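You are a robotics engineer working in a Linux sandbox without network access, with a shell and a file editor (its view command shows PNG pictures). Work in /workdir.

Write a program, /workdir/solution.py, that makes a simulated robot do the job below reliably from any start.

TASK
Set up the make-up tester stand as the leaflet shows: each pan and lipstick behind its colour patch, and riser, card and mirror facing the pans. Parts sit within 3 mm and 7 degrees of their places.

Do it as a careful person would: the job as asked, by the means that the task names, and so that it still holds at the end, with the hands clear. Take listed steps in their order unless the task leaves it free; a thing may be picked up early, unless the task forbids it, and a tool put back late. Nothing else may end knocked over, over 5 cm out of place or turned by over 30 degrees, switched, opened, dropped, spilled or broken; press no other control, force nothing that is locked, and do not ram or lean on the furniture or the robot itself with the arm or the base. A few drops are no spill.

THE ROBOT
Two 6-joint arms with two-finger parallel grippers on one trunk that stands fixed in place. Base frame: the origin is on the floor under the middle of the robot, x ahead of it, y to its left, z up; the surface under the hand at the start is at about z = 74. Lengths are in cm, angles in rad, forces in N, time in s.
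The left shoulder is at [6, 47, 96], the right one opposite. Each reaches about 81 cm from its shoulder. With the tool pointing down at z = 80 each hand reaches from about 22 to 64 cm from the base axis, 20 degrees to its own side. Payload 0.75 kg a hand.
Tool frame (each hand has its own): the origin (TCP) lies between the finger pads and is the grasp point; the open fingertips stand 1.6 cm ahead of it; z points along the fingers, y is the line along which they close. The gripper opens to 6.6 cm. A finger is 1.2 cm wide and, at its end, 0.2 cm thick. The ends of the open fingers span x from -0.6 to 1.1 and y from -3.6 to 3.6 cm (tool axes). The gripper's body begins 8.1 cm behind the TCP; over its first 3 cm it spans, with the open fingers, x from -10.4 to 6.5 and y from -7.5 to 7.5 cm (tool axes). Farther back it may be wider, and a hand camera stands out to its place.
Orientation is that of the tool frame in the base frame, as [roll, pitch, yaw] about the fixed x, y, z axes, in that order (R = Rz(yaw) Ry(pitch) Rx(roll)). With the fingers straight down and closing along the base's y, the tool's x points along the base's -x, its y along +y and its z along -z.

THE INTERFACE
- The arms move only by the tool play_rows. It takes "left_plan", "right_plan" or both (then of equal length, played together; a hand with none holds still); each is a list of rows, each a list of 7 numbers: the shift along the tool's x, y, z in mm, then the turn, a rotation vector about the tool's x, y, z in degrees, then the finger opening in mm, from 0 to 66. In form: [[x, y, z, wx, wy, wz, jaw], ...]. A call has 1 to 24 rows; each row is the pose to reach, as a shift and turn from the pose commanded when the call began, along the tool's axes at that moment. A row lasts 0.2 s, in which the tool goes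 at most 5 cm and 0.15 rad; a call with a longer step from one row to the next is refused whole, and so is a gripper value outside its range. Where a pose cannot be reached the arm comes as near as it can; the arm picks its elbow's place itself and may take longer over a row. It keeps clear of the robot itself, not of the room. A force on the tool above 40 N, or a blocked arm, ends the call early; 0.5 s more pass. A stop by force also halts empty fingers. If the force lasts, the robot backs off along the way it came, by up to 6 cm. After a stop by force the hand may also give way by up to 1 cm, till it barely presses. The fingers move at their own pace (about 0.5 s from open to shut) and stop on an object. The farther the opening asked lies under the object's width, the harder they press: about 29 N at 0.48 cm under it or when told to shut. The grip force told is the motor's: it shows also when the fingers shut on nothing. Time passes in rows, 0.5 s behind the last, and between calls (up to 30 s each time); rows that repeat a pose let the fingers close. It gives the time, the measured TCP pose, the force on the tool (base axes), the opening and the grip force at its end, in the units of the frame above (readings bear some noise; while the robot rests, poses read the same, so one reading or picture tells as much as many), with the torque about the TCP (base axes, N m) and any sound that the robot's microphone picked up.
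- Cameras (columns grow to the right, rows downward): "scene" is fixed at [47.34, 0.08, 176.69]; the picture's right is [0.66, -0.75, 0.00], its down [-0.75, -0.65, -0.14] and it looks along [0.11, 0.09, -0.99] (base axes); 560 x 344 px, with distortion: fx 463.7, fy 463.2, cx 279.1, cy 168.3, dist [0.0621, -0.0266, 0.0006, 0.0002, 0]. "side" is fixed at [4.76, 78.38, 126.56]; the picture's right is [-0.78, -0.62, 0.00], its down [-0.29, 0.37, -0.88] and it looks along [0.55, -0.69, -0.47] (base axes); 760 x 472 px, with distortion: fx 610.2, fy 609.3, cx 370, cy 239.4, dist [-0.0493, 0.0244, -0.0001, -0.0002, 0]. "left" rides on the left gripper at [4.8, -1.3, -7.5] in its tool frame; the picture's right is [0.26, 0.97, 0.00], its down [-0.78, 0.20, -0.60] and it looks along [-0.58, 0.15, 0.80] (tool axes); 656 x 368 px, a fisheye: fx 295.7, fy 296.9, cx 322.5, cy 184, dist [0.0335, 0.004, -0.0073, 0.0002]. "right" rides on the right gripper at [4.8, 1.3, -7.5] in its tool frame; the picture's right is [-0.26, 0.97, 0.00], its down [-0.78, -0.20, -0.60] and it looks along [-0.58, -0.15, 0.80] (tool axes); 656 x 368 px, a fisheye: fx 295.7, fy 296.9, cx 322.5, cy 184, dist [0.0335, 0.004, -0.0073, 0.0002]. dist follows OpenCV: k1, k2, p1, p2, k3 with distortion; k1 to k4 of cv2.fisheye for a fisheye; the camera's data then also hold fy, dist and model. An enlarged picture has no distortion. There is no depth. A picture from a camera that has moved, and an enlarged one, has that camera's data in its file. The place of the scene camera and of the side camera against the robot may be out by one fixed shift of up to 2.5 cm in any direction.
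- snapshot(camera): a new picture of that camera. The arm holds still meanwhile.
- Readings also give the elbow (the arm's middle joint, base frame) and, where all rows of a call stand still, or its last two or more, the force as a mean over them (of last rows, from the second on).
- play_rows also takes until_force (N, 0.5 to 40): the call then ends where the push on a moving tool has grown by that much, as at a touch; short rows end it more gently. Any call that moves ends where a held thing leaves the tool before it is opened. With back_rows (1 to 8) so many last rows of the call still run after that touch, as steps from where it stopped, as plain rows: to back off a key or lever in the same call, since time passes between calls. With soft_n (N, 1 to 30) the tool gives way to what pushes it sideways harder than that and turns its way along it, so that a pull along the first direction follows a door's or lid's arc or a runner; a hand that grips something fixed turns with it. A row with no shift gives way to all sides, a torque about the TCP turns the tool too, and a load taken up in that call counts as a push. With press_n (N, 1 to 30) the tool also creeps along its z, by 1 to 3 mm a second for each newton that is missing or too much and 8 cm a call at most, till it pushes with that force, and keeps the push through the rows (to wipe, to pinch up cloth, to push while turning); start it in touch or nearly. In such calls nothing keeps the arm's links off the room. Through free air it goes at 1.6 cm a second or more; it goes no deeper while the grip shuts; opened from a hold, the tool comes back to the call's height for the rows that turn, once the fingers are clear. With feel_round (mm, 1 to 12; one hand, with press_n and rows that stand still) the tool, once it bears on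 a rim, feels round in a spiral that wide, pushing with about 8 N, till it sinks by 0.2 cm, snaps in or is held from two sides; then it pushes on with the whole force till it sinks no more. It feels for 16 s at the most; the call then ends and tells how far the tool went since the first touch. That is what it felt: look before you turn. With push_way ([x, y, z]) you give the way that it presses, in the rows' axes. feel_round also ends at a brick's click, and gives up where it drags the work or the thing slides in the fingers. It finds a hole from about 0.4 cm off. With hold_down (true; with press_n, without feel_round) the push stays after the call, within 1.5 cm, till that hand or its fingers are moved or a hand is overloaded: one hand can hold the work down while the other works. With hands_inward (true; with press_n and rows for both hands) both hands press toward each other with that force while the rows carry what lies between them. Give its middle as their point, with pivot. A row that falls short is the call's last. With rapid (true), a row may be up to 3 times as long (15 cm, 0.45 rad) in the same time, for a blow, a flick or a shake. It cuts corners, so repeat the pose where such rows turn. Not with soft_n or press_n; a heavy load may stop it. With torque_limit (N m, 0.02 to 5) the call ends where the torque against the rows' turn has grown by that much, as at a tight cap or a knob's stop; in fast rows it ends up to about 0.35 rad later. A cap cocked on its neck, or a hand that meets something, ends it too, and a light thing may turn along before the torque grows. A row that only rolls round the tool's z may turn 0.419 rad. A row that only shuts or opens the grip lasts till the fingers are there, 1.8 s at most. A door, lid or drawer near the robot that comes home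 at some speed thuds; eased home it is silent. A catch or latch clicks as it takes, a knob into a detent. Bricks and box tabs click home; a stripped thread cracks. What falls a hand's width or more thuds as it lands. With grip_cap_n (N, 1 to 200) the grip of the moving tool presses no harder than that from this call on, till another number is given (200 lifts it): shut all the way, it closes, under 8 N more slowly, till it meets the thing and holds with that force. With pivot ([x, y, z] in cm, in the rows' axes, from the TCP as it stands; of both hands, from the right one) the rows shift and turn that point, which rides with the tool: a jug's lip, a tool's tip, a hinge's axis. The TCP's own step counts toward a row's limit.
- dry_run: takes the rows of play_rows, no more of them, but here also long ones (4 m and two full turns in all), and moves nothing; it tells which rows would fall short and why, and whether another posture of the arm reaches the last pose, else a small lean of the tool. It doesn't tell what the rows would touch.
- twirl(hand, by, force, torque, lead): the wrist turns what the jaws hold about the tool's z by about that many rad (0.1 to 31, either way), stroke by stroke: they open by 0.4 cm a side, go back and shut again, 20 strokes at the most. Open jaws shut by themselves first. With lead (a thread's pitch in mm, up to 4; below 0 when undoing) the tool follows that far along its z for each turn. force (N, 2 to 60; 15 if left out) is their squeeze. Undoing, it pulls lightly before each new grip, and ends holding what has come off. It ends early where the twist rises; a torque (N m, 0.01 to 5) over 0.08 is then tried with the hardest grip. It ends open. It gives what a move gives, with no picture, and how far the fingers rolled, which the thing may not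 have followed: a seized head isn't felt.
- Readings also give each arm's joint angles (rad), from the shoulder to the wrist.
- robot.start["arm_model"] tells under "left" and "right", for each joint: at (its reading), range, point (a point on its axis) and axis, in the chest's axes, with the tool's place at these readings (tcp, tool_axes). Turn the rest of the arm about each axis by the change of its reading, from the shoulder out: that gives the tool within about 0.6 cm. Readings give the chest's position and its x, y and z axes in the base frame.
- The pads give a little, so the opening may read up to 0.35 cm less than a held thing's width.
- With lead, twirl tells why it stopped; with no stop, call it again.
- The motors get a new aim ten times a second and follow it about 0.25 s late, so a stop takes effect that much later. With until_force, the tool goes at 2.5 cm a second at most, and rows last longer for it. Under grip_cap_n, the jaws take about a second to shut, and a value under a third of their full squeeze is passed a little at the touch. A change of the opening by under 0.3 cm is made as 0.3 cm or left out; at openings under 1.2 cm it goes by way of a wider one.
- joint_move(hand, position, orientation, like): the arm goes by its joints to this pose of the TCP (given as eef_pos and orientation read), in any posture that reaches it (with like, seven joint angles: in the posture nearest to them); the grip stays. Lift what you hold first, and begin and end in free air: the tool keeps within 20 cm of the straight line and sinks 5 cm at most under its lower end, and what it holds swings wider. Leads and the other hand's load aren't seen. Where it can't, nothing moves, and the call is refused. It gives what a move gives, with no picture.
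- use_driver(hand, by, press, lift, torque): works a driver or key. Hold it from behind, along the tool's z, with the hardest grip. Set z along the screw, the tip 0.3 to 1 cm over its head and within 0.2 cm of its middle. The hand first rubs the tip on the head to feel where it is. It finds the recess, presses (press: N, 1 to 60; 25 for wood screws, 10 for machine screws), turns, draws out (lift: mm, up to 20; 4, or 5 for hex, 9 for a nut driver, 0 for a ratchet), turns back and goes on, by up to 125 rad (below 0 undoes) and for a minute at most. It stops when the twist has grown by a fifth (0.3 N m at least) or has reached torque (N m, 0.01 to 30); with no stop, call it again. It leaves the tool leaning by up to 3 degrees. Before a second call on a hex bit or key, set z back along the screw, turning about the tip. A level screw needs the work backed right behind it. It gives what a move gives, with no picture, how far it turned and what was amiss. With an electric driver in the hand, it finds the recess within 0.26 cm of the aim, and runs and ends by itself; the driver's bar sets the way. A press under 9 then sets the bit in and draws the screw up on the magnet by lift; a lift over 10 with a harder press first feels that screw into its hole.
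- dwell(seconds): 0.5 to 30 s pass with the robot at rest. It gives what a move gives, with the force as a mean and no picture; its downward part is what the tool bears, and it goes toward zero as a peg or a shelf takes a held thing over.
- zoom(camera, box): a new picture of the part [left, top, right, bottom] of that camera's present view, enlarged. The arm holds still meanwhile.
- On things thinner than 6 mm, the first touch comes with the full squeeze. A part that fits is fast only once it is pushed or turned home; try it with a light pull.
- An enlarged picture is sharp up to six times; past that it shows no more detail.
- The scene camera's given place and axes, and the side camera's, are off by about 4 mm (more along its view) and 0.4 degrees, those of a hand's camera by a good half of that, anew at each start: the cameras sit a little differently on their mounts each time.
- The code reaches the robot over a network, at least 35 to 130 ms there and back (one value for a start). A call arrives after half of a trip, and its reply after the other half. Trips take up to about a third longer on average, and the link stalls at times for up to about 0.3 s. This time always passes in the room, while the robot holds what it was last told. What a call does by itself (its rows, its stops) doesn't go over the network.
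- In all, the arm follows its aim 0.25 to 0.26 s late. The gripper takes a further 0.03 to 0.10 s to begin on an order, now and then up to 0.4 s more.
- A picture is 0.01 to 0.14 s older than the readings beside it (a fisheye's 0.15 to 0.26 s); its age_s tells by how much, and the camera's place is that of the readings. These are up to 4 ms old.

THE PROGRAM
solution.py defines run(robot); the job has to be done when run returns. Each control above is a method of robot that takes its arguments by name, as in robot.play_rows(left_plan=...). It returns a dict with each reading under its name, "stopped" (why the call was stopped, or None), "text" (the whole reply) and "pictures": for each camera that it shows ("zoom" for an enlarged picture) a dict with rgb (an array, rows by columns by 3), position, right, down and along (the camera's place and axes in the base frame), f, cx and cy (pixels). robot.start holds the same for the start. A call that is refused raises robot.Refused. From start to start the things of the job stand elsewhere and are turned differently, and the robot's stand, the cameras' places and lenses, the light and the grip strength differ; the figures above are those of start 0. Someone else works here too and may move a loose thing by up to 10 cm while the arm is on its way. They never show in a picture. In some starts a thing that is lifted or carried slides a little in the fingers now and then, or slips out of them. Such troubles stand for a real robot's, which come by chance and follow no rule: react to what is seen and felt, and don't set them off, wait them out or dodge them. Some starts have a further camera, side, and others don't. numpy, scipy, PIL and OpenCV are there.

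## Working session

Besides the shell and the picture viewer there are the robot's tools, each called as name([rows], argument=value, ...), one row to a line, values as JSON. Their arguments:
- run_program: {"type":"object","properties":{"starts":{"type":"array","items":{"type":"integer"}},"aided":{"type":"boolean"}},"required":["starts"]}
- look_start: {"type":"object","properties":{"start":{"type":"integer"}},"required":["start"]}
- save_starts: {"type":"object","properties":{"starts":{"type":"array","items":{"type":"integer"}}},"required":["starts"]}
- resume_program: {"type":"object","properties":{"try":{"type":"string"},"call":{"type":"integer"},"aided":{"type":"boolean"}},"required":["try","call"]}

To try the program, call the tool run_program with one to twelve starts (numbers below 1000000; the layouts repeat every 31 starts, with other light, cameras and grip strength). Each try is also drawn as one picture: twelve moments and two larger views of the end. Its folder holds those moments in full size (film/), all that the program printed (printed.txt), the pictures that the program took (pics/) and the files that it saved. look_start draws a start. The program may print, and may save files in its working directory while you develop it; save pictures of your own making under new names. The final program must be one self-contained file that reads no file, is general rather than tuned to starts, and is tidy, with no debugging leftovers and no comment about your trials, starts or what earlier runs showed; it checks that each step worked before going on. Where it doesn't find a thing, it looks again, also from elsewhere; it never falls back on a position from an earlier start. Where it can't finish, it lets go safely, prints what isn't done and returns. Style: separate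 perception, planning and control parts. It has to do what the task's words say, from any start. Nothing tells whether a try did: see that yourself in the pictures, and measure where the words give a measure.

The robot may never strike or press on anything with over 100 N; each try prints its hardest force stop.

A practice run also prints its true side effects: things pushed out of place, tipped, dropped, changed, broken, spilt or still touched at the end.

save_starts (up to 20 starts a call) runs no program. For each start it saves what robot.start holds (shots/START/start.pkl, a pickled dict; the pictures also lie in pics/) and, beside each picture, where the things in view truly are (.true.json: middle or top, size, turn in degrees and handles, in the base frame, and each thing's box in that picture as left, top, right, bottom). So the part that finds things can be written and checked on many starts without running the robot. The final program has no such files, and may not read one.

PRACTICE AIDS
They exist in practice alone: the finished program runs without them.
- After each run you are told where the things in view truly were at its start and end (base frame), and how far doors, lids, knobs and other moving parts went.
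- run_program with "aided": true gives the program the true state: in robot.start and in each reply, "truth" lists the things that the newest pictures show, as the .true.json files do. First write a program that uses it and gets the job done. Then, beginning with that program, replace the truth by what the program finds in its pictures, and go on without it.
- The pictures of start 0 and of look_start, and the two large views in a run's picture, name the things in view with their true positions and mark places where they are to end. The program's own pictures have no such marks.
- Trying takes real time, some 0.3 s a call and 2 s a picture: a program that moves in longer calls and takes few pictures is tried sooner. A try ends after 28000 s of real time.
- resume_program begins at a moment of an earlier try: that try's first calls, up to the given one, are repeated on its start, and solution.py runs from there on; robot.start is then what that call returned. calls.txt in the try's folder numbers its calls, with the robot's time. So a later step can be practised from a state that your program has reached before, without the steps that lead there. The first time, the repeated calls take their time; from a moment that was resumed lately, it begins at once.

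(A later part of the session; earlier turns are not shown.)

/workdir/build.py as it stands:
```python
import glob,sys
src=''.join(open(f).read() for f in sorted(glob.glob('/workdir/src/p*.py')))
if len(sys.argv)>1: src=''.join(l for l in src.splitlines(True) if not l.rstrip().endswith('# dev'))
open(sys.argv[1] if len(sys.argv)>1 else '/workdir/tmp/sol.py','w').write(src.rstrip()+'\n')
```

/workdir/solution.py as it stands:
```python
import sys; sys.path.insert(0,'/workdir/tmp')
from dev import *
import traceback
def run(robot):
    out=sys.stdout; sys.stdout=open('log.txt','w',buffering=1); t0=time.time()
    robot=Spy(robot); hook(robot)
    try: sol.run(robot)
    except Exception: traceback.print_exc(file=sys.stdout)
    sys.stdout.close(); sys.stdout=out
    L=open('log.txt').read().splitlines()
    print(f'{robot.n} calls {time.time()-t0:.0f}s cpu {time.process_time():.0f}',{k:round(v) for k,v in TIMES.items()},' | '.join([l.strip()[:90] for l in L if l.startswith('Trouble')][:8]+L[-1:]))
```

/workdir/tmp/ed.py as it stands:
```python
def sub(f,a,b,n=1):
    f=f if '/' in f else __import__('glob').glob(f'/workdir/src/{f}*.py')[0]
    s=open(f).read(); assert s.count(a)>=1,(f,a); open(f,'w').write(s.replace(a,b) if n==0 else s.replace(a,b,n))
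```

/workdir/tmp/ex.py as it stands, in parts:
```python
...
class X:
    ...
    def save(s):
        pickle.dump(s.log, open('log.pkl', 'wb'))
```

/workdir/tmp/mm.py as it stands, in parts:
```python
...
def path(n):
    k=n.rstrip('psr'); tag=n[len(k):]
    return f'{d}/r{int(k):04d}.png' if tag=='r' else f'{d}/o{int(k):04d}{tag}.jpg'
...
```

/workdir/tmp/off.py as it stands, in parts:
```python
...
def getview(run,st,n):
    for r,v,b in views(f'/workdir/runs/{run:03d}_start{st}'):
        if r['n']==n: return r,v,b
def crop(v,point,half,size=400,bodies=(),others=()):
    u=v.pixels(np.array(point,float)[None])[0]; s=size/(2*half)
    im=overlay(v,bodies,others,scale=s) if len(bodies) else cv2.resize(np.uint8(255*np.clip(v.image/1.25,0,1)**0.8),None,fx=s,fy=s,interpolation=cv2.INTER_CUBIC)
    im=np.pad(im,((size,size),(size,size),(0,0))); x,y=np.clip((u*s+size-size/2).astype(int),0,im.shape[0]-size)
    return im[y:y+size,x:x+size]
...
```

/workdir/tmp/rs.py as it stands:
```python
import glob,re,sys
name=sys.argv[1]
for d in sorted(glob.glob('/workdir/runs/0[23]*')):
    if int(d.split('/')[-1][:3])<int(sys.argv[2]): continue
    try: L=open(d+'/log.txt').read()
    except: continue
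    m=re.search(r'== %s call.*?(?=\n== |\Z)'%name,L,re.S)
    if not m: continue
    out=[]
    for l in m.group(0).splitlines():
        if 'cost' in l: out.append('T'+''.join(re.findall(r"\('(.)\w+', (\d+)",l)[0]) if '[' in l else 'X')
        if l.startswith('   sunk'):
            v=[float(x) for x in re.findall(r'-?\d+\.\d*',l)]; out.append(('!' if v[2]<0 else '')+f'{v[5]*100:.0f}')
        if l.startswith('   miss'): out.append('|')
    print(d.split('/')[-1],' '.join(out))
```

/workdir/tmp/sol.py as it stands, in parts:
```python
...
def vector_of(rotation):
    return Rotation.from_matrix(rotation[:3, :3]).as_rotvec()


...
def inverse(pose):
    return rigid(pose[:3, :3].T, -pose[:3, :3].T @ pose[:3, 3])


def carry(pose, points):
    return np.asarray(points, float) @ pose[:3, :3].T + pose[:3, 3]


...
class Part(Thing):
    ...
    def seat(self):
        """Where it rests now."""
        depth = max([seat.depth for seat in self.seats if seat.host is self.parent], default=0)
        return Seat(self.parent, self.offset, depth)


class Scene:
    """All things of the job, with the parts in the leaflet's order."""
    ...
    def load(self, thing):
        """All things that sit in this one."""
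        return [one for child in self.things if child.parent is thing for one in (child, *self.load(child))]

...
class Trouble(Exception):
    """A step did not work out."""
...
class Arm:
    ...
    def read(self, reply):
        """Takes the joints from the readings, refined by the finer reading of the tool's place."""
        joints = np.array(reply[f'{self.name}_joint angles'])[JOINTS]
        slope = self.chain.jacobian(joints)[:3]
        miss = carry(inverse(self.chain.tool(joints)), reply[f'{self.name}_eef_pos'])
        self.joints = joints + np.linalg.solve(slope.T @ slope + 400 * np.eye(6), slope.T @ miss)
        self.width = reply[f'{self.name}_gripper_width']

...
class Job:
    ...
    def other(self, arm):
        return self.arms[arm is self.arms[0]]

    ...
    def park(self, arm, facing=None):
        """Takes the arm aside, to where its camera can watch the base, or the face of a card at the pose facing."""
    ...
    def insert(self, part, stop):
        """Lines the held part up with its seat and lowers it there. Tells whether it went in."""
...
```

```bash
cd /workdir && python3 -c "
import json,glob
f=sorted(glob.glob('shots/0/pics/*.true.json'))[0]; T=json.load(open(f)); print(f)
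for t in (T if isinstance(T,list) else T.get('things',T)): 
    if 'riser' in str(t) or 'base' in str(t): print(t)
"; grep -n "def tpose" -A12 tmp/dbg.py; cat src/p45_calibration.py
```

```text
shots/0/pics/000_left.true.json
{'name': 'white tester base', 'centre': [54.0, 14.5, 76.1], 'size': [24.0, 16.4, 4.2], 'yaw': -94.0, 'tilt': 0, 'foot_top_z': [74.0, 78.2], 'box': [101, -6, 307, 181]}
{'name': 'black lipstick riser', 'centre': [39.1, 9.6, 75.4], 'size': [16.0, 3.4, 2.8], 'yaw': -94.0, 'tilt': 0, 'foot_top_z': [74.0, 76.8], 'box': [91, -79, 253, 29]}
23:def tpose(t): return standing(*t['centre'][:2],t['yaw'])
24-def toolpose(r,h): return rigid(Rotation.from_euler('xyz',r[h+'_orientation']).as_matrix(),r[h+'_eef_pos'])
class Calibration:
    """Where the tool truly is at given joint readings, as learnt from the hand's pictures.

    The state holds an offset for each joint, a shift of the whole arm, an offset of the tool on its wrist,
    and a further one that holds near one posture only.
    """
    LASTING = np.r_[0.02, 0.012, 0.012, 0.045, 0.045, 0.045, 1.8, 1.8, 1.0, 0.18, 0.1, 0.15, 0.005, 0.005, 0.001]
    PASSING = np.repeat([0.13, 0.005], 3)

    def __init__(self, chain, joints):
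        self.chain, self.posture = chain, joints
        self.state, self.covariance = np.zeros(21), np.diag(np.r_[self.LASTING, self.PASSING] ** 2)

    @property
    def tool_offset(self):
        return twist(self.state[9:15] + self.state[15:])

    def frames(self, joints):
        forearm, tool = self.chain.frames(joints + self.state[:6])
        shift = shifted(*self.state[6:9])
        return shift @ forearm, shift @ tool @ self.tool_offset

    def solve(self, pose):
        return self.chain.solve(shifted(*-self.state[6:9]) @ pose @ inverse(self.tool_offset)) - self.state[:6]

    def move_to(self, joints):
        """Forgets as much of the rest as no longer holds at these joints."""
        keep = 0.95 * math.exp(-length(joints - self.posture))
        fading = np.r_[np.ones(15), np.full(6, keep)]
        self.posture, self.state = joints, self.state * fading
        self.covariance *= np.outer(fading, fading)
        self.covariance[15:, 15:] += (1 - keep ** 2) * np.diag(self.PASSING ** 2)

    def distrust(self):
        self.covariance = self.covariance + np.diag(np.r_[0.3 * self.LASTING, 2 * self.PASSING] ** 2)

    def spread(self):
        """How far the tool may be off, in its own axes."""
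        shift = np.vstack([self.frames(self.posture)[1][:3, :3].T, np.zeros((3, 3))])
        slopes = np.hstack([self.chain.jacobian(self.posture + self.state[:6]), shift, np.eye(6), np.eye(6)])
        return slopes @ np.linalg.cholesky(self.covariance)

    def learn(self, steps, covariance, tool):
        """Takes in a fit that went by steps along the columns of spread() and found the tool there."""
        root = np.linalg.cholesky(self.covariance)
        self.state, self.covariance = self.state + root @ steps, root @ covariance @ root.T
        self.state[15:] += six_of(inverse(self.frames(self.posture)[1]) @ tool)

    def learn_pose(self, tool):
        """Takes in a rough measurement of the tool's pose."""
        sizes = np.repeat([0.3, 0.01], 3)
        slopes, miss = self.spread() / sizes[:, None], six_of(inverse(self.frames(self.posture)[1]) @ tool) / sizes
        covariance = np.linalg.inv(slopes.T @ slopes + np.eye(len(self.state)))
        self.learn(covariance @ slopes.T @ miss, covariance, tool)


class DeadBand:
    """How far the aim of each soft joint has to lead it: by a sag, and by a slack toward the way it goes."""
    SLACK = np.array([0.0022, 0.020, 0.0063, 0.0028, 0.0032, 0.0027])
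    WANDER = np.array([0.0025, 0.008, 0.005, 0.004, 0.004, 0.004])
    TREMOR = np.repeat([0.04, 0.0022], 3)

    def __init__(self, chain):
        self.chain, self.sag, self.slack = chain, np.zeros(6), self.SLACK.copy()
        self.covariance = np.diag(np.r_[2 * self.WANDER, 0.2 * self.SLACK] ** 2)

    def lead(self, joints, ways):
        """The farther the links reach out, the more their weight bears on the shoulder and the elbow."""
        upper = self.chain.upper * math.sin(joints[1] + self.chain.crook)
        fore = self.chain.forearm * math.sin(joints[1] + joints[2])
        weight = np.array([0, 7 + 0.48 * upper + 0.28 * fore, 0.48 * fore - 6, 0, 0, 0]) / 1000
        return self.sag - weight + ways * self.slack * (1, 0.62 + 0.009 * (upper + fore), 1, 1, 1, 1)

    def blur(self, travel):
        """Sag and slack change with the posture."""
        self.covariance += min(travel, 1.5) * np.diag(np.r_[self.WANDER, 0.08 * self.SLACK] ** 2)

    def learn(self, joints, ways, shortfall):
        """Takes in by how much the joints missed their goal."""
        moved = ways != 0
        slopes = np.hstack([np.eye(6), np.diag(ways)])[moved]
        tremor = np.linalg.solve(self.chain.jacobian(joints), np.diag(self.TREMOR))[moved]
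        noise = tremor @ tremor.T + np.diag((0.0005 + 0.05 * self.SLACK[moved]) ** 2)
        gain = self.covariance @ slopes.T @ np.linalg.inv(slopes @ self.covariance @ slopes.T + noise)
        change = gain @ shortfall[moved]
        self.covariance -= gain @ slopes @ self.covariance
        self.sag, self.slack = self.sag + change[:6], np.clip(self.slack + change[6:], 0.4 * self.SLACK, 2 * self.SLACK)
```

```bash
cd /workdir && cat > tmp/e.py <<'EOF'
from ed import sub
sub('p70','''        if part is self.scene.card:
            self.park(self.other(arm), seat.pose)
''','''        if part in (self.scene.card, self.scene.riser) and seat.depth:
            self.park(self.other(arm), seat.pose)
''')
sub('p70','''or the face of a card at the pose facing."""''','''or the face of a wide part at the pose facing."""''')
sub('p50','''a full view of a card's face; or None."""''','''a full view of a part's face; or None."""''')
sub('p70','''miss.round(2))  # dev''','''miss.round(2), np.degrees(vector_of(inverse(seat.pose) @ part.pose)).round(1))  # dev''')
sub('p70','''                raise Trouble(f'the fingers missed the {part.name}')''','''                print('   width', arm.width, grasp.width)  # dev
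                raise Trouble(f'the fingers missed the {part.name}')''')
sub('p70','''(-3, 12 if part is self.scene.card else 7)))) + part.place''','''(-3, 12 if part is self.scene.card else 7)))) + part.place''')
EOF
(cd tmp && python3 e.py) && python3 build.py && echo '{"*":{"parts":["riser"]}}' > tmp/short.json && cp tmp/short.py solution.py
```

```text
(no output)
```

run_program(starts=[130,98,79,74,121,120])

```text
start 130: the program ran to its end; ended at 166 s after 60 calls; force stops 0; side effects: none; picture: runs/036_start130/film.png
truly, at the start (base frame, cm): white tester base middle [55.6, 12.8, 76.1], turned -91.0 degrees; black lipstick riser middle [39.3, 18.9, 75.4], turned -93.0 degrees; blue eyeshadow pan middle [44.8, 28.4, 74.7], turned -97.0 degrees; grey eyeshadow pan middle [50.9, 45.5, 74.7], turned -99.0 degrees; brown eyeshadow pan middle [50.1, 31.9, 74.7], turned -54.0 degrees; pink eyeshadow pan middle [45.5, 38.7, 74.7], turned -92.0 degrees; orange eyeshadow pan middle [57.5, 28.7, 74.7], turned -89.0 degrees; green eyeshadow pan middle [54.4, 39.4, 74.7], turned 31.0 degrees; gold eyeshadow pan middle [62.4, 29.6, 74.7], turned -91.0 degrees; purple eyeshadow pan middle [69.1, 40.5, 74.7], turned -101.0 degrees; orange tester lipstick middle [41.4, 3.9, 77.7], turned -55.0 degrees; purple tester lipstick middle [39.9, -11.8, 77.7], turned -132.0 degrees; red tester lipstick middle [52.9, -11.4, 77.7], turned -77.0 degrees; pink tester lipstick middle [46.4, -12.5, 77.7], turned -69.0 degrees; big blusher brush middle [58.4, -8.9, 80.9], turned -93.0 degrees; slim eyeshadow brush middle [58.1, -13.4, 80.7], turned -93.0 degrees
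truly, at the end (base frame, cm): white tester base middle [55.6, 12.8, 76.1], turned -91.0 degrees; black lipstick riser middle [59.2, 16.1, 77.0], turned -91.0 degrees; blue eyeshadow pan middle [44.8, 28.4, 74.7], turned -97.0 degrees; grey eyeshadow pan middle [50.9, 45.5, 74.7], turned -99.0 degrees; brown eyeshadow pan middle [50.1, 31.9, 74.7], turned -54.0 degrees; pink eyeshadow pan middle [45.5, 38.7, 74.7], turned -92.0 degrees; orange eyeshadow pan middle [57.5, 28.7, 74.7], turned -89.0 degrees; green eyeshadow pan middle [54.4, 39.4, 74.7], turned 31.0 degrees; gold eyeshadow pan middle [62.4, 29.6, 74.7], turned -91.0 degrees; purple eyeshadow pan middle [69.1, 40.5, 74.7], turned -101.0 degrees; orange tester lipstick middle [41.4, 3.9, 77.7], turned -55.0 degrees; purple tester lipstick middle [39.9, -11.8, 77.7], turned -132.0 degrees; red tester lipstick middle [52.9, -11.4, 77.7], turned -77.0 degrees; pink tester lipstick middle [46.4, -12.5, 77.7], turned -69.0 degrees; big blusher brush middle [58.4, -8.9, 80.9], turned -93.0 degrees; slim eyeshadow brush middle [58.1, -13.4, 80.7], turned -93.0 degrees
60 calls 167s undone []

start 98: the program ran to its end; ended at 151 s after 56 calls; force stops 0; side effects: none; picture: runs/036_start98/film.png
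truly, at the start (base frame, cm): white tester base middle [50.4, 16.5, 76.1], turned -97.0 degrees; black lipstick riser middle [35.9, 23.3, 75.4], turned -79.0 degrees; blue eyeshadow pan middle [35.7, 36.8, 74.7], turned 139.0 degrees; grey eyeshadow pan middle [46.4, 50.1, 74.7], turned -101.0 degrees; brown eyeshadow pan middle [45.7, 32.7, 74.7], turned -75.0 degrees; pink eyeshadow pan middle [52.8, 47.8, 74.7], turned 13.0 degrees; orange eyeshadow pan middle [52.7, 32.9, 74.7], turned -96.0 degrees; green eyeshadow pan middle [46.4, 40.7, 74.7], turned -70.0 degrees; gold eyeshadow pan middle [52.4, 38.3, 74.7], turned -90.0 degrees; purple eyeshadow pan middle [58.2, 39.4, 74.7], turned -69.0 degrees; orange tester lipstick middle [33.7, 0.6, 77.7], turned -105.0 degrees; purple tester lipstick middle [46.6, -10.8, 77.7], turned -141.0 degrees; red tester lipstick middle [39.3, -1.5, 77.7], turned -96.0 degrees; pink tester lipstick middle [38.4, -5.8, 77.7], turned -70.0 degrees; big blusher brush middle [52.2, -1.7, 80.9], turned -83.0 degrees; slim eyeshadow brush middle [52.8, -6.2, 80.7], turned -83.0 degrees
truly, at the end (base frame, cm): white tester base middle [50.4, 16.5, 76.1], turned -97.0 degrees; black lipstick riser middle [54.3, 19.6, 77.0], turned -97.0 degrees; blue eyeshadow pan middle [35.7, 36.8, 74.7], turned 139.0 degrees; grey eyeshadow pan middle [46.4, 50.1, 74.7], turned -101.0 degrees; brown eyeshadow pan middle [45.7, 32.7, 74.7], turned -75.0 degrees; pink eyeshadow pan middle [52.8, 47.8, 74.7], turned 13.0 degrees; orange eyeshadow pan middle [52.7, 32.9, 74.7], turned -96.0 degrees; green eyeshadow pan middle [46.4, 40.7, 74.7], turned -70.0 degrees; gold eyeshadow pan middle [52.4, 38.3, 74.7], turned -90.0 degrees; purple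 eyeshadow pan middle [58.2, 39.4, 74.7], turned -69.0 degrees; orange tester lipstick middle [33.7, 0.6, 77.7], turned -105.0 degrees; purple tester lipstick middle [46.6, -10.8, 77.7], turned -141.0 degrees; red tester lipstick middle [39.3, -1.5, 77.7], turned -96.0 degrees; pink tester lipstick middle [38.4, -5.8, 77.7], turned -70.0 degrees; big blusher brush middle [52.2, -1.7, 80.9], turned -83.0 degrees; slim eyeshadow brush middle [52.8, -6.2, 80.7], turned -83.0 degrees
56 calls 168s undone []

start 79: the program ran to its end; ended at 148 s after 59 calls; force stops 0; side effects: none; picture: runs/036_start79/film.png
truly, at the start (base frame, cm): white tester base middle [55.9, 14.1, 76.1], turned -91.0 degrees; black lipstick riser middle [41.2, 13.7, 75.4], turned -96.0 degrees; blue eyeshadow pan middle [39.9, 30.3, 74.7], turned -109.0 degrees; grey eyeshadow pan middle [54.9, 44.9, 74.7], turned -103.0 degrees; brown eyeshadow pan middle [48.0, 30.9, 74.7], turned -99.0 degrees; pink eyeshadow pan middle [48.4, 37.9, 74.7], turned -66.0 degrees; orange eyeshadow pan middle [54.9, 30.5, 74.7], turned -104.0 degrees; green eyeshadow pan middle [42.4, 35.7, 74.7], turned -109.0 degrees; gold eyeshadow pan middle [62.8, 29.7, 74.7], turned -100.0 degrees; purple eyeshadow pan middle [60.0, 38.6, 74.7], turned 71.0 degrees; orange tester lipstick middle [40.6, -6.5, 77.7], turned -77.0 degrees; purple tester lipstick middle [56.4, -3.1, 77.7], turned 26.0 degrees; red tester lipstick middle [44.6, -0.3, 77.7], turned -108.0 degrees; pink tester lipstick middle [61.7, -8.9, 77.7], turned -69.0 degrees; big blusher brush middle [54.7, -8.7, 80.9], turned -90.0 degrees; slim eyeshadow brush middle [54.7, -13.2, 80.7], turned -90.0 degrees
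truly, at the end (base frame, cm): white tester base middle [55.9, 14.1, 76.1], turned -91.0 degrees; black lipstick riser middle [59.4, 17.5, 77.0], turned -91.0 degrees; blue eyeshadow pan middle [39.9, 30.3, 74.7], turned -109.0 degrees; grey eyeshadow pan middle [54.9, 44.9, 74.7], turned -103.0 degrees; brown eyeshadow pan middle [48.0, 30.9, 74.7], turned -99.0 degrees; pink eyeshadow pan middle [48.4, 37.9, 74.7], turned -66.0 degrees; orange eyeshadow pan middle [54.9, 30.5, 74.7], turned -104.0 degrees; green eyeshadow pan middle [42.4, 35.7, 74.7], turned -109.0 degrees; gold eyeshadow pan middle [62.8, 29.7, 74.7], turned -100.0 degrees; purple eyeshadow pan middle [60.0, 38.6, 74.7], turned 71.0 degrees; orange tester lipstick middle [40.6, -6.5, 77.7], turned -77.0 degrees; purple tester lipstick middle [56.4, -3.1, 77.7], turned 26.0 degrees; red tester lipstick middle [44.6, -0.3, 77.7], turned -108.0 degrees; pink tester lipstick middle [61.7, -8.9, 77.7], turned -69.0 degrees; big blusher brush middle [54.7, -8.7, 80.9], turned -90.0 degrees; slim eyeshadow brush middle [54.7, -13.2, 80.7], turned -90.0 degrees
59 calls 176s undone []

start 74: the program ran to its end; ended at 154 s after 66 calls; force stops 0; side effects: none; picture: runs/036_start74/film.png
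truly, at the start (base frame, cm): white tester base middle [50.1, 14.3, 76.1], turned -95.0 degrees; black lipstick riser middle [34.0, 17.5, 75.4], turned -86.0 degrees; blue eyeshadow pan middle [34.8, 31.3, 74.7], turned -70.0 degrees; grey eyeshadow pan middle [38.5, 39.9, 74.7], turned -177.0 degrees; brown eyeshadow pan middle [43.7, 32.2, 74.7], turned -100.0 degrees; pink eyeshadow pan middle [45.4, 38.0, 74.7], turned -73.0 degrees; orange eyeshadow pan middle [52.4, 30.4, 74.7], turned 54.0 degrees; green eyeshadow pan middle [51.7, 39.8, 74.7], turned -66.0 degrees; gold eyeshadow pan middle [57.7, 30.9, 74.7], turned -102.0 degrees; purple eyeshadow pan middle [57.4, 39.5, 74.7], turned -93.0 degrees; orange tester lipstick middle [36.0, -6.3, 77.7], turned -96.0 degrees; purple tester lipstick middle [39.6, -2.8, 77.7], turned -91.0 degrees; red tester lipstick middle [52.0, -2.7, 77.7], turned -115.0 degrees; pink tester lipstick middle [40.6, -12.1, 77.7], turned -97.0 degrees; big blusher brush middle [52.2, -10.3, 80.9], turned -106.0 degrees; slim eyeshadow brush middle [50.9, -14.6, 80.7], turned -106.0 degrees
truly, at the end (base frame, cm): white tester base middle [50.1, 14.3, 76.1], turned -95.0 degrees; black lipstick riser middle [54.0, 17.4, 77.0], turned -95.0 degrees; blue eyeshadow pan middle [34.8, 31.3, 74.7], turned -70.0 degrees; grey eyeshadow pan middle [38.5, 39.9, 74.7], turned -177.0 degrees; brown eyeshadow pan middle [43.7, 32.2, 74.7], turned -100.0 degrees; pink eyeshadow pan middle [45.4, 38.0, 74.7], turned -73.0 degrees; orange eyeshadow pan middle [52.4, 30.4, 74.7], turned 54.0 degrees; green eyeshadow pan middle [51.7, 39.8, 74.7], turned -66.0 degrees; gold eyeshadow pan middle [57.7, 30.9, 74.7], turned -102.0 degrees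; purple eyeshadow pan middle [57.4, 39.5, 74.7], turned -93.0 degrees; orange tester lipstick middle [36.0, -6.3, 77.7], turned -96.0 degrees; purple tester lipstick middle [39.6, -2.8, 77.7], turned -91.0 degrees; red tester lipstick middle [52.0, -2.7, 77.7], turned -115.0 degrees; pink tester lipstick middle [40.6, -12.1, 77.7], turned -97.0 degrees; big blusher brush middle [52.2, -10.3, 80.9], turned -106.0 degrees; slim eyeshadow brush middle [50.9, -14.6, 80.7], turned -106.0 degrees
66 calls 160s undone []

start 121: the program ran to its end; ended at 156 s after 68 calls; force stops 0; side effects: none; picture: runs/036_start121/film.png
truly, at the start (base frame, cm): white tester base middle [55.3, 12.1, 76.1], turned -94.0 degrees; black lipstick riser middle [41.3, 14.8, 75.4], turned -82.0 degrees; blue eyeshadow pan middle [39.5, 28.1, 74.7], turned -109.0 degrees; grey eyeshadow pan middle [41.8, 37.0, 74.7], turned -144.0 degrees; brown eyeshadow pan middle [45.9, 28.7, 74.7], turned -90.0 degrees; pink eyeshadow pan middle [49.1, 41.0, 74.7], turned -76.0 degrees; orange eyeshadow pan middle [54.6, 29.3, 74.7], turned 31.0 degrees; green eyeshadow pan middle [56.1, 42.3, 74.7], turned -70.0 degrees; gold eyeshadow pan middle [55.5, 35.2, 74.7], turned -106.0 degrees; purple eyeshadow pan middle [62.0, 27.8, 74.7], turned -101.0 degrees; orange tester lipstick middle [41.2, 3.7, 77.7], turned -79.0 degrees; purple tester lipstick middle [44.8, -4.5, 77.7], turned -62.0 degrees; red tester lipstick middle [56.1, -3.9, 77.7], turned 41.0 degrees; pink tester lipstick middle [48.4, -14.4, 77.7], turned -54.0 degrees; big blusher brush middle [55.8, -10.5, 80.9], turned -77.0 degrees; slim eyeshadow brush middle [56.8, -14.8, 80.7], turned -77.0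 degrees
truly, at the end (base frame, cm): white tester base middle [55.3, 12.1, 76.1], turned -94.0 degrees; black lipstick riser middle [59.1, 15.3, 77.0], turned -94.0 degrees; blue eyeshadow pan middle [39.5, 28.1, 74.7], turned -109.0 degrees; grey eyeshadow pan middle [41.8, 37.0, 74.7], turned -144.0 degrees; brown eyeshadow pan middle [45.9, 28.7, 74.7], turned -90.0 degrees; pink eyeshadow pan middle [49.1, 41.0, 74.7], turned -76.0 degrees; orange eyeshadow pan middle [54.6, 29.3, 74.7], turned 31.0 degrees; green eyeshadow pan middle [56.1, 42.3, 74.7], turned -70.0 degrees; gold eyeshadow pan middle [55.5, 35.2, 74.7], turned -106.0 degrees; purple eyeshadow pan middle [62.0, 27.8, 74.7], turned -101.0 degrees; orange tester lipstick middle [41.2, 3.7, 77.7], turned -79.0 degrees; purple tester lipstick middle [44.8, -4.5, 77.7], turned -62.0 degrees; red tester lipstick middle [56.1, -3.9, 77.7], turned 41.0 degrees; pink tester lipstick middle [48.4, -14.4, 77.7], turned -54.0 degrees; big blusher brush middle [55.8, -10.5, 80.9], turned -77.0 degrees; slim eyeshadow brush middle [56.8, -14.8, 80.7], turned -77.0 degrees
68 calls 185s undone []

start 120: the program ran to its end; ended at 161 s after 62 calls; force stops 0; side effects: none; picture: runs/036_start120/film.png
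truly, at the start (base frame, cm): white tester base middle [49.3, 19.5, 76.1], turned -88.0 degrees; black lipstick riser middle [37.1, 24.6, 75.4], turned -91.0 degrees; blue eyeshadow pan middle [35.7, 35.8, 74.7], turned -97.0 degrees; grey eyeshadow pan middle [36.2, 43.9, 74.7], turned 29.0 degrees; brown eyeshadow pan middle [45.7, 35.6, 74.7], turned -75.0 degrees; pink eyeshadow pan middle [50.5, 47.7, 74.7], turned -83.0 degrees; orange eyeshadow pan middle [51.5, 35.4, 74.7], turned -90.0 degrees; green eyeshadow pan middle [44.0, 42.7, 74.7], turned -94.0 degrees; gold eyeshadow pan middle [56.4, 35.6, 74.7], turned -128.0 degrees; purple eyeshadow pan middle [55.7, 46.4, 74.7], turned -96.0 degrees; orange tester lipstick middle [48.0, 3.0, 77.7], turned -112.0 degrees; purple tester lipstick middle [38.6, -12.7, 77.7], turned 17.0 degrees; red tester lipstick middle [36.4, 8.9, 77.7], turned 16.0 degrees; pink tester lipstick middle [37.6, 4.7, 77.7], turned -76.0 degrees; big blusher brush middle [52.2, -2.6, 80.9], turned -101.0 degrees; slim eyeshadow brush middle [51.3, -7.1, 80.7], turned -101.0 degrees
truly, at the end (base frame, cm): white tester base middle [49.3, 19.5, 76.1], turned -88.0 degrees; black lipstick riser middle [52.7, 23.2, 77.0], turned -88.0 degrees; blue eyeshadow pan middle [35.7, 35.8, 74.7], turned -97.0 degrees; grey eyeshadow pan middle [36.2, 43.9, 74.7], turned 29.0 degrees; brown eyeshadow pan middle [45.7, 35.6, 74.7], turned -75.0 degrees; pink eyeshadow pan middle [50.5, 47.7, 74.7], turned -83.0 degrees; orange eyeshadow pan middle [51.5, 35.4, 74.7], turned -90.0 degrees; green eyeshadow pan middle [44.0, 42.7, 74.7], turned -94.0 degrees; gold eyeshadow pan middle [56.4, 35.6, 74.7], turned -128.0 degrees; purple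 eyeshadow pan middle [55.7, 46.4, 74.7], turned -96.0 degrees; orange tester lipstick middle [48.0, 3.0, 77.7], turned -112.0 degrees; purple tester lipstick middle [38.6, -12.7, 77.7], turned 17.0 degrees; red tester lipstick middle [36.4, 8.9, 77.7], turned 16.0 degrees; pink tester lipstick middle [37.6, 4.7, 77.7], turned -76.0 degrees; big blusher brush middle [52.2, -2.6, 80.9], turned -101.0 degrees; slim eyeshadow brush middle [51.3, -7.1, 80.7], turned -101.0 degrees
62 calls 178s undone []
```

```bash
cd /workdir && python3 tmp/rs.py riser 36 | cut -c1-200; for s in 130 98 74 121; do sed -n '/== riser/,$p' runs/036_start$s/log.txt | grep -v "look\|found" | cut -c1-130; done
```

```text
036_start120 Tl10 | | 53 30 !5
036_start121 Tl20 | | | 9 !0
036_start130 Tl20 | 37 !1
036_start74 Tl10 | | | 20 !5
036_start79 Tl15 | | 42 !1
036_start98 Tl10 | 44 !6
== riser call 27
riser cost 1.05 [('left', 20, 0.0, 3.4), ('left', 20, 0.0, 3.4)] 2
  part [39, 40] 0.72/0.92/370 [-0.05 -0.06  0.15] [-1.5 -0.1 -0.1]
  part [44, 45] 0.64/0.94/357 [ 0.02 -0.04 -0.03] [-1.   0.2 -0.2]
   miss [-0.    0.03  1.41] [0.5 0.3 0.1]
   sunk [0.   0.   0.25] [0.   0.04 0.37] [ 0.2 -0.2 -0.1]
   sunk [ 0.    0.03 -0.15] [0.02 0.07 0.01] [0.1 0.  0.1]
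  part [50, 51] 0.83/0.95/369 [ 0. -0.  0.] [-0. -0. -0.]
   left riser [ 0.06 -0.1   0.06] [-1.3  0.1  0.1] 0.83 0.95 / 0.82 0.95
  part [56, 59] 0.87/0.96/564 [ 0. -0.  0.] [ 0.  0. -0.]
   left riser [0.02 0.05 0.04] [ 0.1 -0.   0. ] 0.87 0.96 / 0.88 0.96
undone []
== riser call 19
riser cost 0.77 [('left', 10, 0.0, 3.4), ('left', 10, 0.0, 3.4)] 2
  part [34, 35] 0.67/0.87/380 [-0.05 -0.03  0.01] [-0.7  0.2 -0.1]
  part [39, 40] 0.67/0.87/358 [0.04 0.01 0.1 ] [-0.9 -0.1  0. ]
   miss [ 0.12 -0.01  1.36] [-0.4  0.  -0.2]
   sunk [0.   0.   0.25] [0.02 0.01 0.44] [ 0.2 -0.1 -0. ]
   sunk [ 0.01  0.01 -0.15] [0.   0.02 0.06] [-0.  -0.1  0.1]
  part [45, 46] 0.83/0.91/412 [ 0.  0. -0.] [ 0. -0. -0.]
   left riser [ 0.01  0.04 -0.01] [-1.1  0.1  0.1] 0.83 0.91 / 0.83 0.91
  part [52, 55] 0.90/0.94/559 [0. 0. 0.] [0.1 0.  0. ]
   left riser [0.01 0.07 0.04] [ 0.4 -0.1  0. ] 0.90 0.94 / 0.89 0.94
undone []
== riser call 19
riser cost 0.35 [('left', 10, 0.0, 3.4), ('left', 10, 0.0, 3.4)] 2
  part [33, 34] 0.70/0.92/346 [ 0.06 -0.05  0.11] [-0.7  0.5  0. ]
  part [38, 39] 0.63/0.94/348 [ 0.01 -0.04  0.02] [-0.6  0.   0. ]
   miss [0.14 0.15 1.54] [ 0.3 -0.2 -0.2]
  part [44, 45] 0.68/0.94/344 [-0.   -0.05 -0.02] [-0.7  0.   0. ]
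   miss [0.06 0.15 1.4 ] [ 0.4 -0.2  0.1]
  part [50, 51] 0.63/0.93/343 [ 0.02 -0.04  0.02] [-0.6 -0.   0. ]
   miss [-0.03  0.04  1.1 ] [0.1 0.1 0.3]
   sunk [0.   0.   0.25] [-0.02 -0.01  0.2 ] [-0.   0.  -0.1]
   sunk [-0.01 -0.   -0.15] [-0.04  0.06  0.05] [ 0.2 -0.   0.2]
  part [56, 57] 0.83/0.95/413 [-0. -0.  0.] [-0. -0. -0.]
   left riser [-0.02 -0.01  0.03] [-1.   0.   0.1] 0.83 0.95 / 0.83 0.95
  part [62, 65] 0.89/0.95/559 [-0.  0.  0.] [0. 0. 0.]
   left riser [-0.01  0.08  0.03] [ 0.3 -0.1 -0. ] 0.89 0.95 / 0.88 0.95
undone []
== riser call 24
riser cost 1.09 [('left', 20, 0.0, 3.4), ('left', 20, 0.0, 3.4)] 2
  part [35, 36] 0.72/0.94/341 [ 0.04 -0.05  0.12] [-1.1  0.1 -0. ]
  part [40, 41] 0.62/0.93/332 [ 0.03 -0.02  0.08] [-0.8  0.1  0.1]
   miss [0.22 0.29 1.76] [ 0.6 -0.1 -0.1]
  part [46, 47] 0.61/0.94/332 [ 0.01 -0.02 -0.04] [-0.8 -0.1  0.1]
   miss [0.   0.2  1.66] [ 0.3  0.  -0.1]
  part [52, 53] 0.71/0.94/334 [-0.04 -0.04 -0.14] [-0.8  0.   0.1]
   miss [-0.13 -0.    0.76] [-0.1  0.2  0.1]
   sunk [0.   0.   0.25] [-0.02 -0.02  0.09] [0.1 0.  0.2]
   sunk [-0.01 -0.01 -0.15] [-0.02  0.07  0.  ] [ 0.3 -0.   0.2]
  part [58, 59] 0.87/0.97/411 [ 0. -0.  0.] [-0. -0. -0.]
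   left riser [ 0.04 -0.04  0.05] [-1.1  0.1  0.1] 0.87 0.97 / 0.87 0.97
  part [64, 67] 0.93/0.96/563 [0. 0. 0.] [0. 0. 0.]
   left riser [0.01 0.05 0.03] [-0.  -0.1 -0.1] 0.93 0.96 / 0.93 0.96
undone []
```

```bash
cd /workdir && cat > tmp/fs.py <<'EOF'
# per part: number of insert calls (line-up..enter cycles) and presses, troubles
import glob,re,sys,collections
N=collections.defaultdict(list); T=collections.Counter()
for d in sorted(glob.glob('/workdir/runs/0*')):
    if int(d.split('/')[-1][:3]) not in map(int,sys.argv[1:]): continue
    try: L=open(d+'/log.txt').read()
    except: continue
    for m in re.finditer(r'== (.*?) call.*?(?=\n== |\Z)',L,re.S):
        k=m.group(1); k=k.split()[-1] if k.split()[-1] in('pan','lipstick') else k
        s=''.join('m' if l.startswith('   miss') else 's' if l.startswith('   sunk') else '' for l in m.group(0).splitlines())
        c=re.findall(r'm+s+',s)
        if c: N[k].append((len(c),c[0].count('s')))
        for t in re.findall(r'Trouble: (.*)',m.group(0)): T[re.sub(r'\w+ (pan|lipstick)',r'\1',t)[:70]]+=1
for k,v in N.items(): print(f'{k:11s}',len(v),'inserts',sorted(collections.Counter(a for a,b in v).items()),'first presses',sorted(collections.Counter(b for a,b in v).items()))
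for t,n in T.most_common(): print(n,t)
EOF
python3 tmp/fs.py 28 30 35
```

```text
pan         287 inserts [(1, 285), (2, 2)] first presses [(1, 195), (2, 62), (3, 7), (4, 8), (5, 12), (6, 1), (7, 2)]
riser       35 inserts [(1, 22), (2, 6), (3, 5), (4, 2)] first presses [(2, 14), (3, 7), (5, 1), (7, 9), (8, 4)]
card        36 inserts [(1, 36)] first presses [(3, 30), (4, 3), (5, 2), (9, 1)]
lipstick    138 inserts [(1, 136), (2, 2)] first presses [(2, 80), (3, 35), (4, 7), (5, 8), (6, 5), (7, 3)]
mirror      35 inserts [(1, 32), (2, 1), (3, 1), (6, 1)] first presses [(2, 16), (3, 14), (5, 1), (6, 3), (7, 1)]
big brush   36 inserts [(1, 36)] first presses [(2, 29), (3, 6), (4, 1)]
slim brush  36 inserts [(1, 34), (2, 2)] first presses [(1, 1), (2, 20), (3, 9), (4, 1), (5, 1), (6, 2), (7, 1), (8, 1)]
46 no way was found for the riser.
38 the pan or its place was not found.
26 the mirror or its place was not found.
10 the riser is not where it was.
6 the fingers missed the mirror.
5 the mirror has slid in the fingers.
4 the card has slid in the fingers.
4 the pan is not where it was.
3 no way was found for the mirror.
3 the riser slipped out of the fingers.
3 the pan is not turned as it was.
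2 the riser has slid in the fingers.
1 the mirror did not go in.
1 the fingers missed the big brush.
1 the slim brush slipped out of the fingers.
1 the mirror is not where it was.
1 the card is not where it was.
1 the fingers missed the pan.
1 the lipstick is not turned as it was.
1 the riser did not go in.
1 the fingers missed the riser.
```

```bash
cd /workdir && sed -n '/== riser/,/== card/p' runs/035_start130/log.txt | grep -v "sunk\|miss \[" | cut -c1-150 | sed -n '28,100p'; grep "truly, at the end" -r runs/035_start130/ | head -1 | cut -c1-300; ls runs/035_start130 | grep -v "^r0\|^o0"
```

```text
  look 280 r 0.01cm 0.0d base:0.9/0.8/428 1.2s
  part [279, 280] 0.68/0.95/348 [ 0.06 -0.    0.1 ] [-0.3  0.3  0.2]
  look 284 l 0.02cm 0.0d base:0.6/0.7/128 orangeP:0.4/0.1/100 goldP:0.3/0.2/53 redL:0.1/0.1/65 0.9s
  look 285 r 0.05cm 0.0d base:0.8/0.8/426 0.6s
  part [284, 285] 0.47/0.96/355 [-0.11  0.   -0.21] [ 0.1 -0.1  0.2]
  look 289 l 0.08cm 0.0d base:0.4/0.9/124 blueP:0.4/0.4/60 orangeP:0.4/0.2/99 goldP:0.1/0.2/68 redL:0.0/0.0/65 1.0s
  look 290 l 0.33cm 0.3d base:0.6/0.9/88 blueP:0.4/0.5/65 orangeP:0.5/0.2/99 goldP:0.2/0.2/69 redL:0.0/0.0/61 0.7s
  look 291 r 0.03cm 0.1d base:0.9/0.8/419 0.6s
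  part [291] 0.74/0.96/233 [0.   0.02 0.06] [-0.2 -0.1  0.2]
  look 295 l 0.25cm 0.2d base:0.4/0.8/138 orangeP:0.6/0.1/76 goldP:0.3/0.1/53 redL:0.2/0.1/66 1.0s
  look 296 r 0.02cm 0.0d base:0.9/0.8/484 0.6s
  part [295, 296] 0.56/0.96/351 [ 0.08 -0.    0.02] [-0.1  0.2  0.2]
  look 301 l 0.05cm 0.2d base:0.6/0.8/137 orangeP:0.4/0.1/100 goldP:0.3/0.2/55 redL:0.3/0.0/54 2.1s
  look 302 r 0.01cm 0.0d base:0.8/0.8/428 2.2s
  part [301, 302] 0.48/0.95/352 [-0.    0.    0.02] [ 0.1 -0.2  0.2]
  look 311 l 0.03cm 0.1d base:0.8/0.8/122 redL:0.1/0.1/80 2.4s
  look 312 r 0.01cm 0.0d base:0.8/0.8/407 2.9s
  part [311, 312] 0.67/0.95/344 [ 0.02 -0.    0.14] [-0.3  0.2  0.2]
Trouble: the riser did not go in.
riser cost 1.27 [('left', 21, 0, 3.4), ('left', 21, 0, 3.4)] 2
  look 316 l 0.18cm 0.4d base:0.8/1.0/136 0.3s
  part [316] 0.74/0.93/123 [ 0.11 -0.01 -0.12] [-0.2 -0.2  0.2]
riser cost 1.26 [('left', 15, 0.0, 3.4), ('left', 15, 0.0, 3.4)] 2
  look 323 l 0.07cm 0.4d base:0.9/0.9/272 0.8s
  look 325 l 0.05cm 0.1d base:0.8/1.0/164 1.1s
  STOPPED 329 stopped in row 6 (left hand): the held thing left the tool; the commanded pose is now the measured one | 'st position: [0.01, -0.01, 95.
Trouble: the riser slipped out of the fingers.
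  look 334 l 0.11cm 0.1d base:0.7/0.9/803 2.0s
  found 334 riser(51.9,26.0,-176) 13.3s
  look 336 l 0.04cm 0.1d base:0.7/0.9/589 1.3s
  found 336 riser(51.6,26.5,179) 9.2s
  look 340 r 0.11cm 0.5d base:0.7/0.9/647 0.8s
riser cost 1.46 [('left', 90, 0.0, 2.78), ('left', 90, 0.0, 2.78)] 2
  look 344 l 0.05cm 0.2d base:0.9/0.9/416 0.8s
  look 346 l 0.04cm 0.1d base:0.9/0.9/195 0.2s
Trouble: the fingers missed the riser.
riser cost 100.0 None None
  look 355 l 0.08cm 0.1d base:0.7/0.8/656 1.6s
Trouble: no way was found for the riser.
riser cost 100.0 None None
  look 357 l 0.03cm 0.1d base:0.7/0.9/639 1.5s
Trouble: no way was found for the riser.
riser cost 100.0 None None
  look 359 l 0.01cm 0.0d base:0.7/0.9/632 2.3s
Trouble: no way was found for the riser.
riser cost 100.0 None None
  look 361 l 0.01cm 0.1d base:0.7/0.9/631 0.9s
Trouble: no way was found for the riser.
riser cost 100.0 None None
  look 363 l 0.01cm 0.1d base:0.7/0.9/614 2.3s
Trouble: no way was found for the riser.
riser cost 100.0 None None
  look 365 l 0.01cm 0.0d base:0.7/0.9/605 1.2s
Trouble: no way was found for the riser.
== card call 365
== riser call 528
riser cost 100.0 None None
  look 530 l 0.10cm 0.2d base:0.7/0.8/619 1.5s
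Trouble: no way was found for the riser.
riser cost 100.0 None None
  look 532 l 0.05cm 0.1d base:0.6/0.8/602 1.5s
Trouble: no way was found for the riser.
riser cost 100.0 None None
  look 534 l 0.02cm 0.1d base:0.7/0.9/600 1.5s
Trouble: no way was found for the riser.
riser cost 100.0 None None
  look 536 l 0.04cm 0.1d base:0.7/0.8/592 2.7s
Trouble: no way was found for the riser.
riser cost 100.0 None None
  look 538 l 0.01cm 0.1d base:0.6/0.8/594 1.4s
Trouble: no way was found for the riser.
riser cost 100.0 None None
  look 540 l 0.01cm 0.0d base:0.6/0.8/598 1.4s
calls.txt
cams.pkl
film
film.png
job127.pkl
job149.pkl
job176.pkl
job201.pkl
job21.pkl
job222.pkl
job365.pkl
job425.pkl
job465.pkl
job492.pkl
job528.pkl
job548.pkl
job55.pkl
job554.pkl
job574.pkl
job76.pkl
job99.pkl
log.txt
looks.pkl
moves.pkl
pics
printed.txt
solution.py
```

```bash
cd /workdir && cat > tmp/t.py <<'EOF'
import sys,glob; sys.path.insert(0,'/workdir/tmp')
from off import *
S={t.name:t for t in Scene().things}
ims=[]
for n in (334,336,340,344,346,355):
    r,v,b=getview(35,130,n)
    pose=getview(35,130,344)[0]['fits']['riser'][0]
    ims.append(crop(v,carry(pose,S['riser'].shape.middle),130 if n in(334,336,340,355) else 300,400,[(S['riser'].shape,pose)],[TABLE,*b]))
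Image.fromarray(np.vstack([np.hstack(ims[i:i+3]) for i in range(0,len(ims),3)])).save('tmp/m.png')
EOF
python3 tmp/t.py
```

```text
(no output)
```

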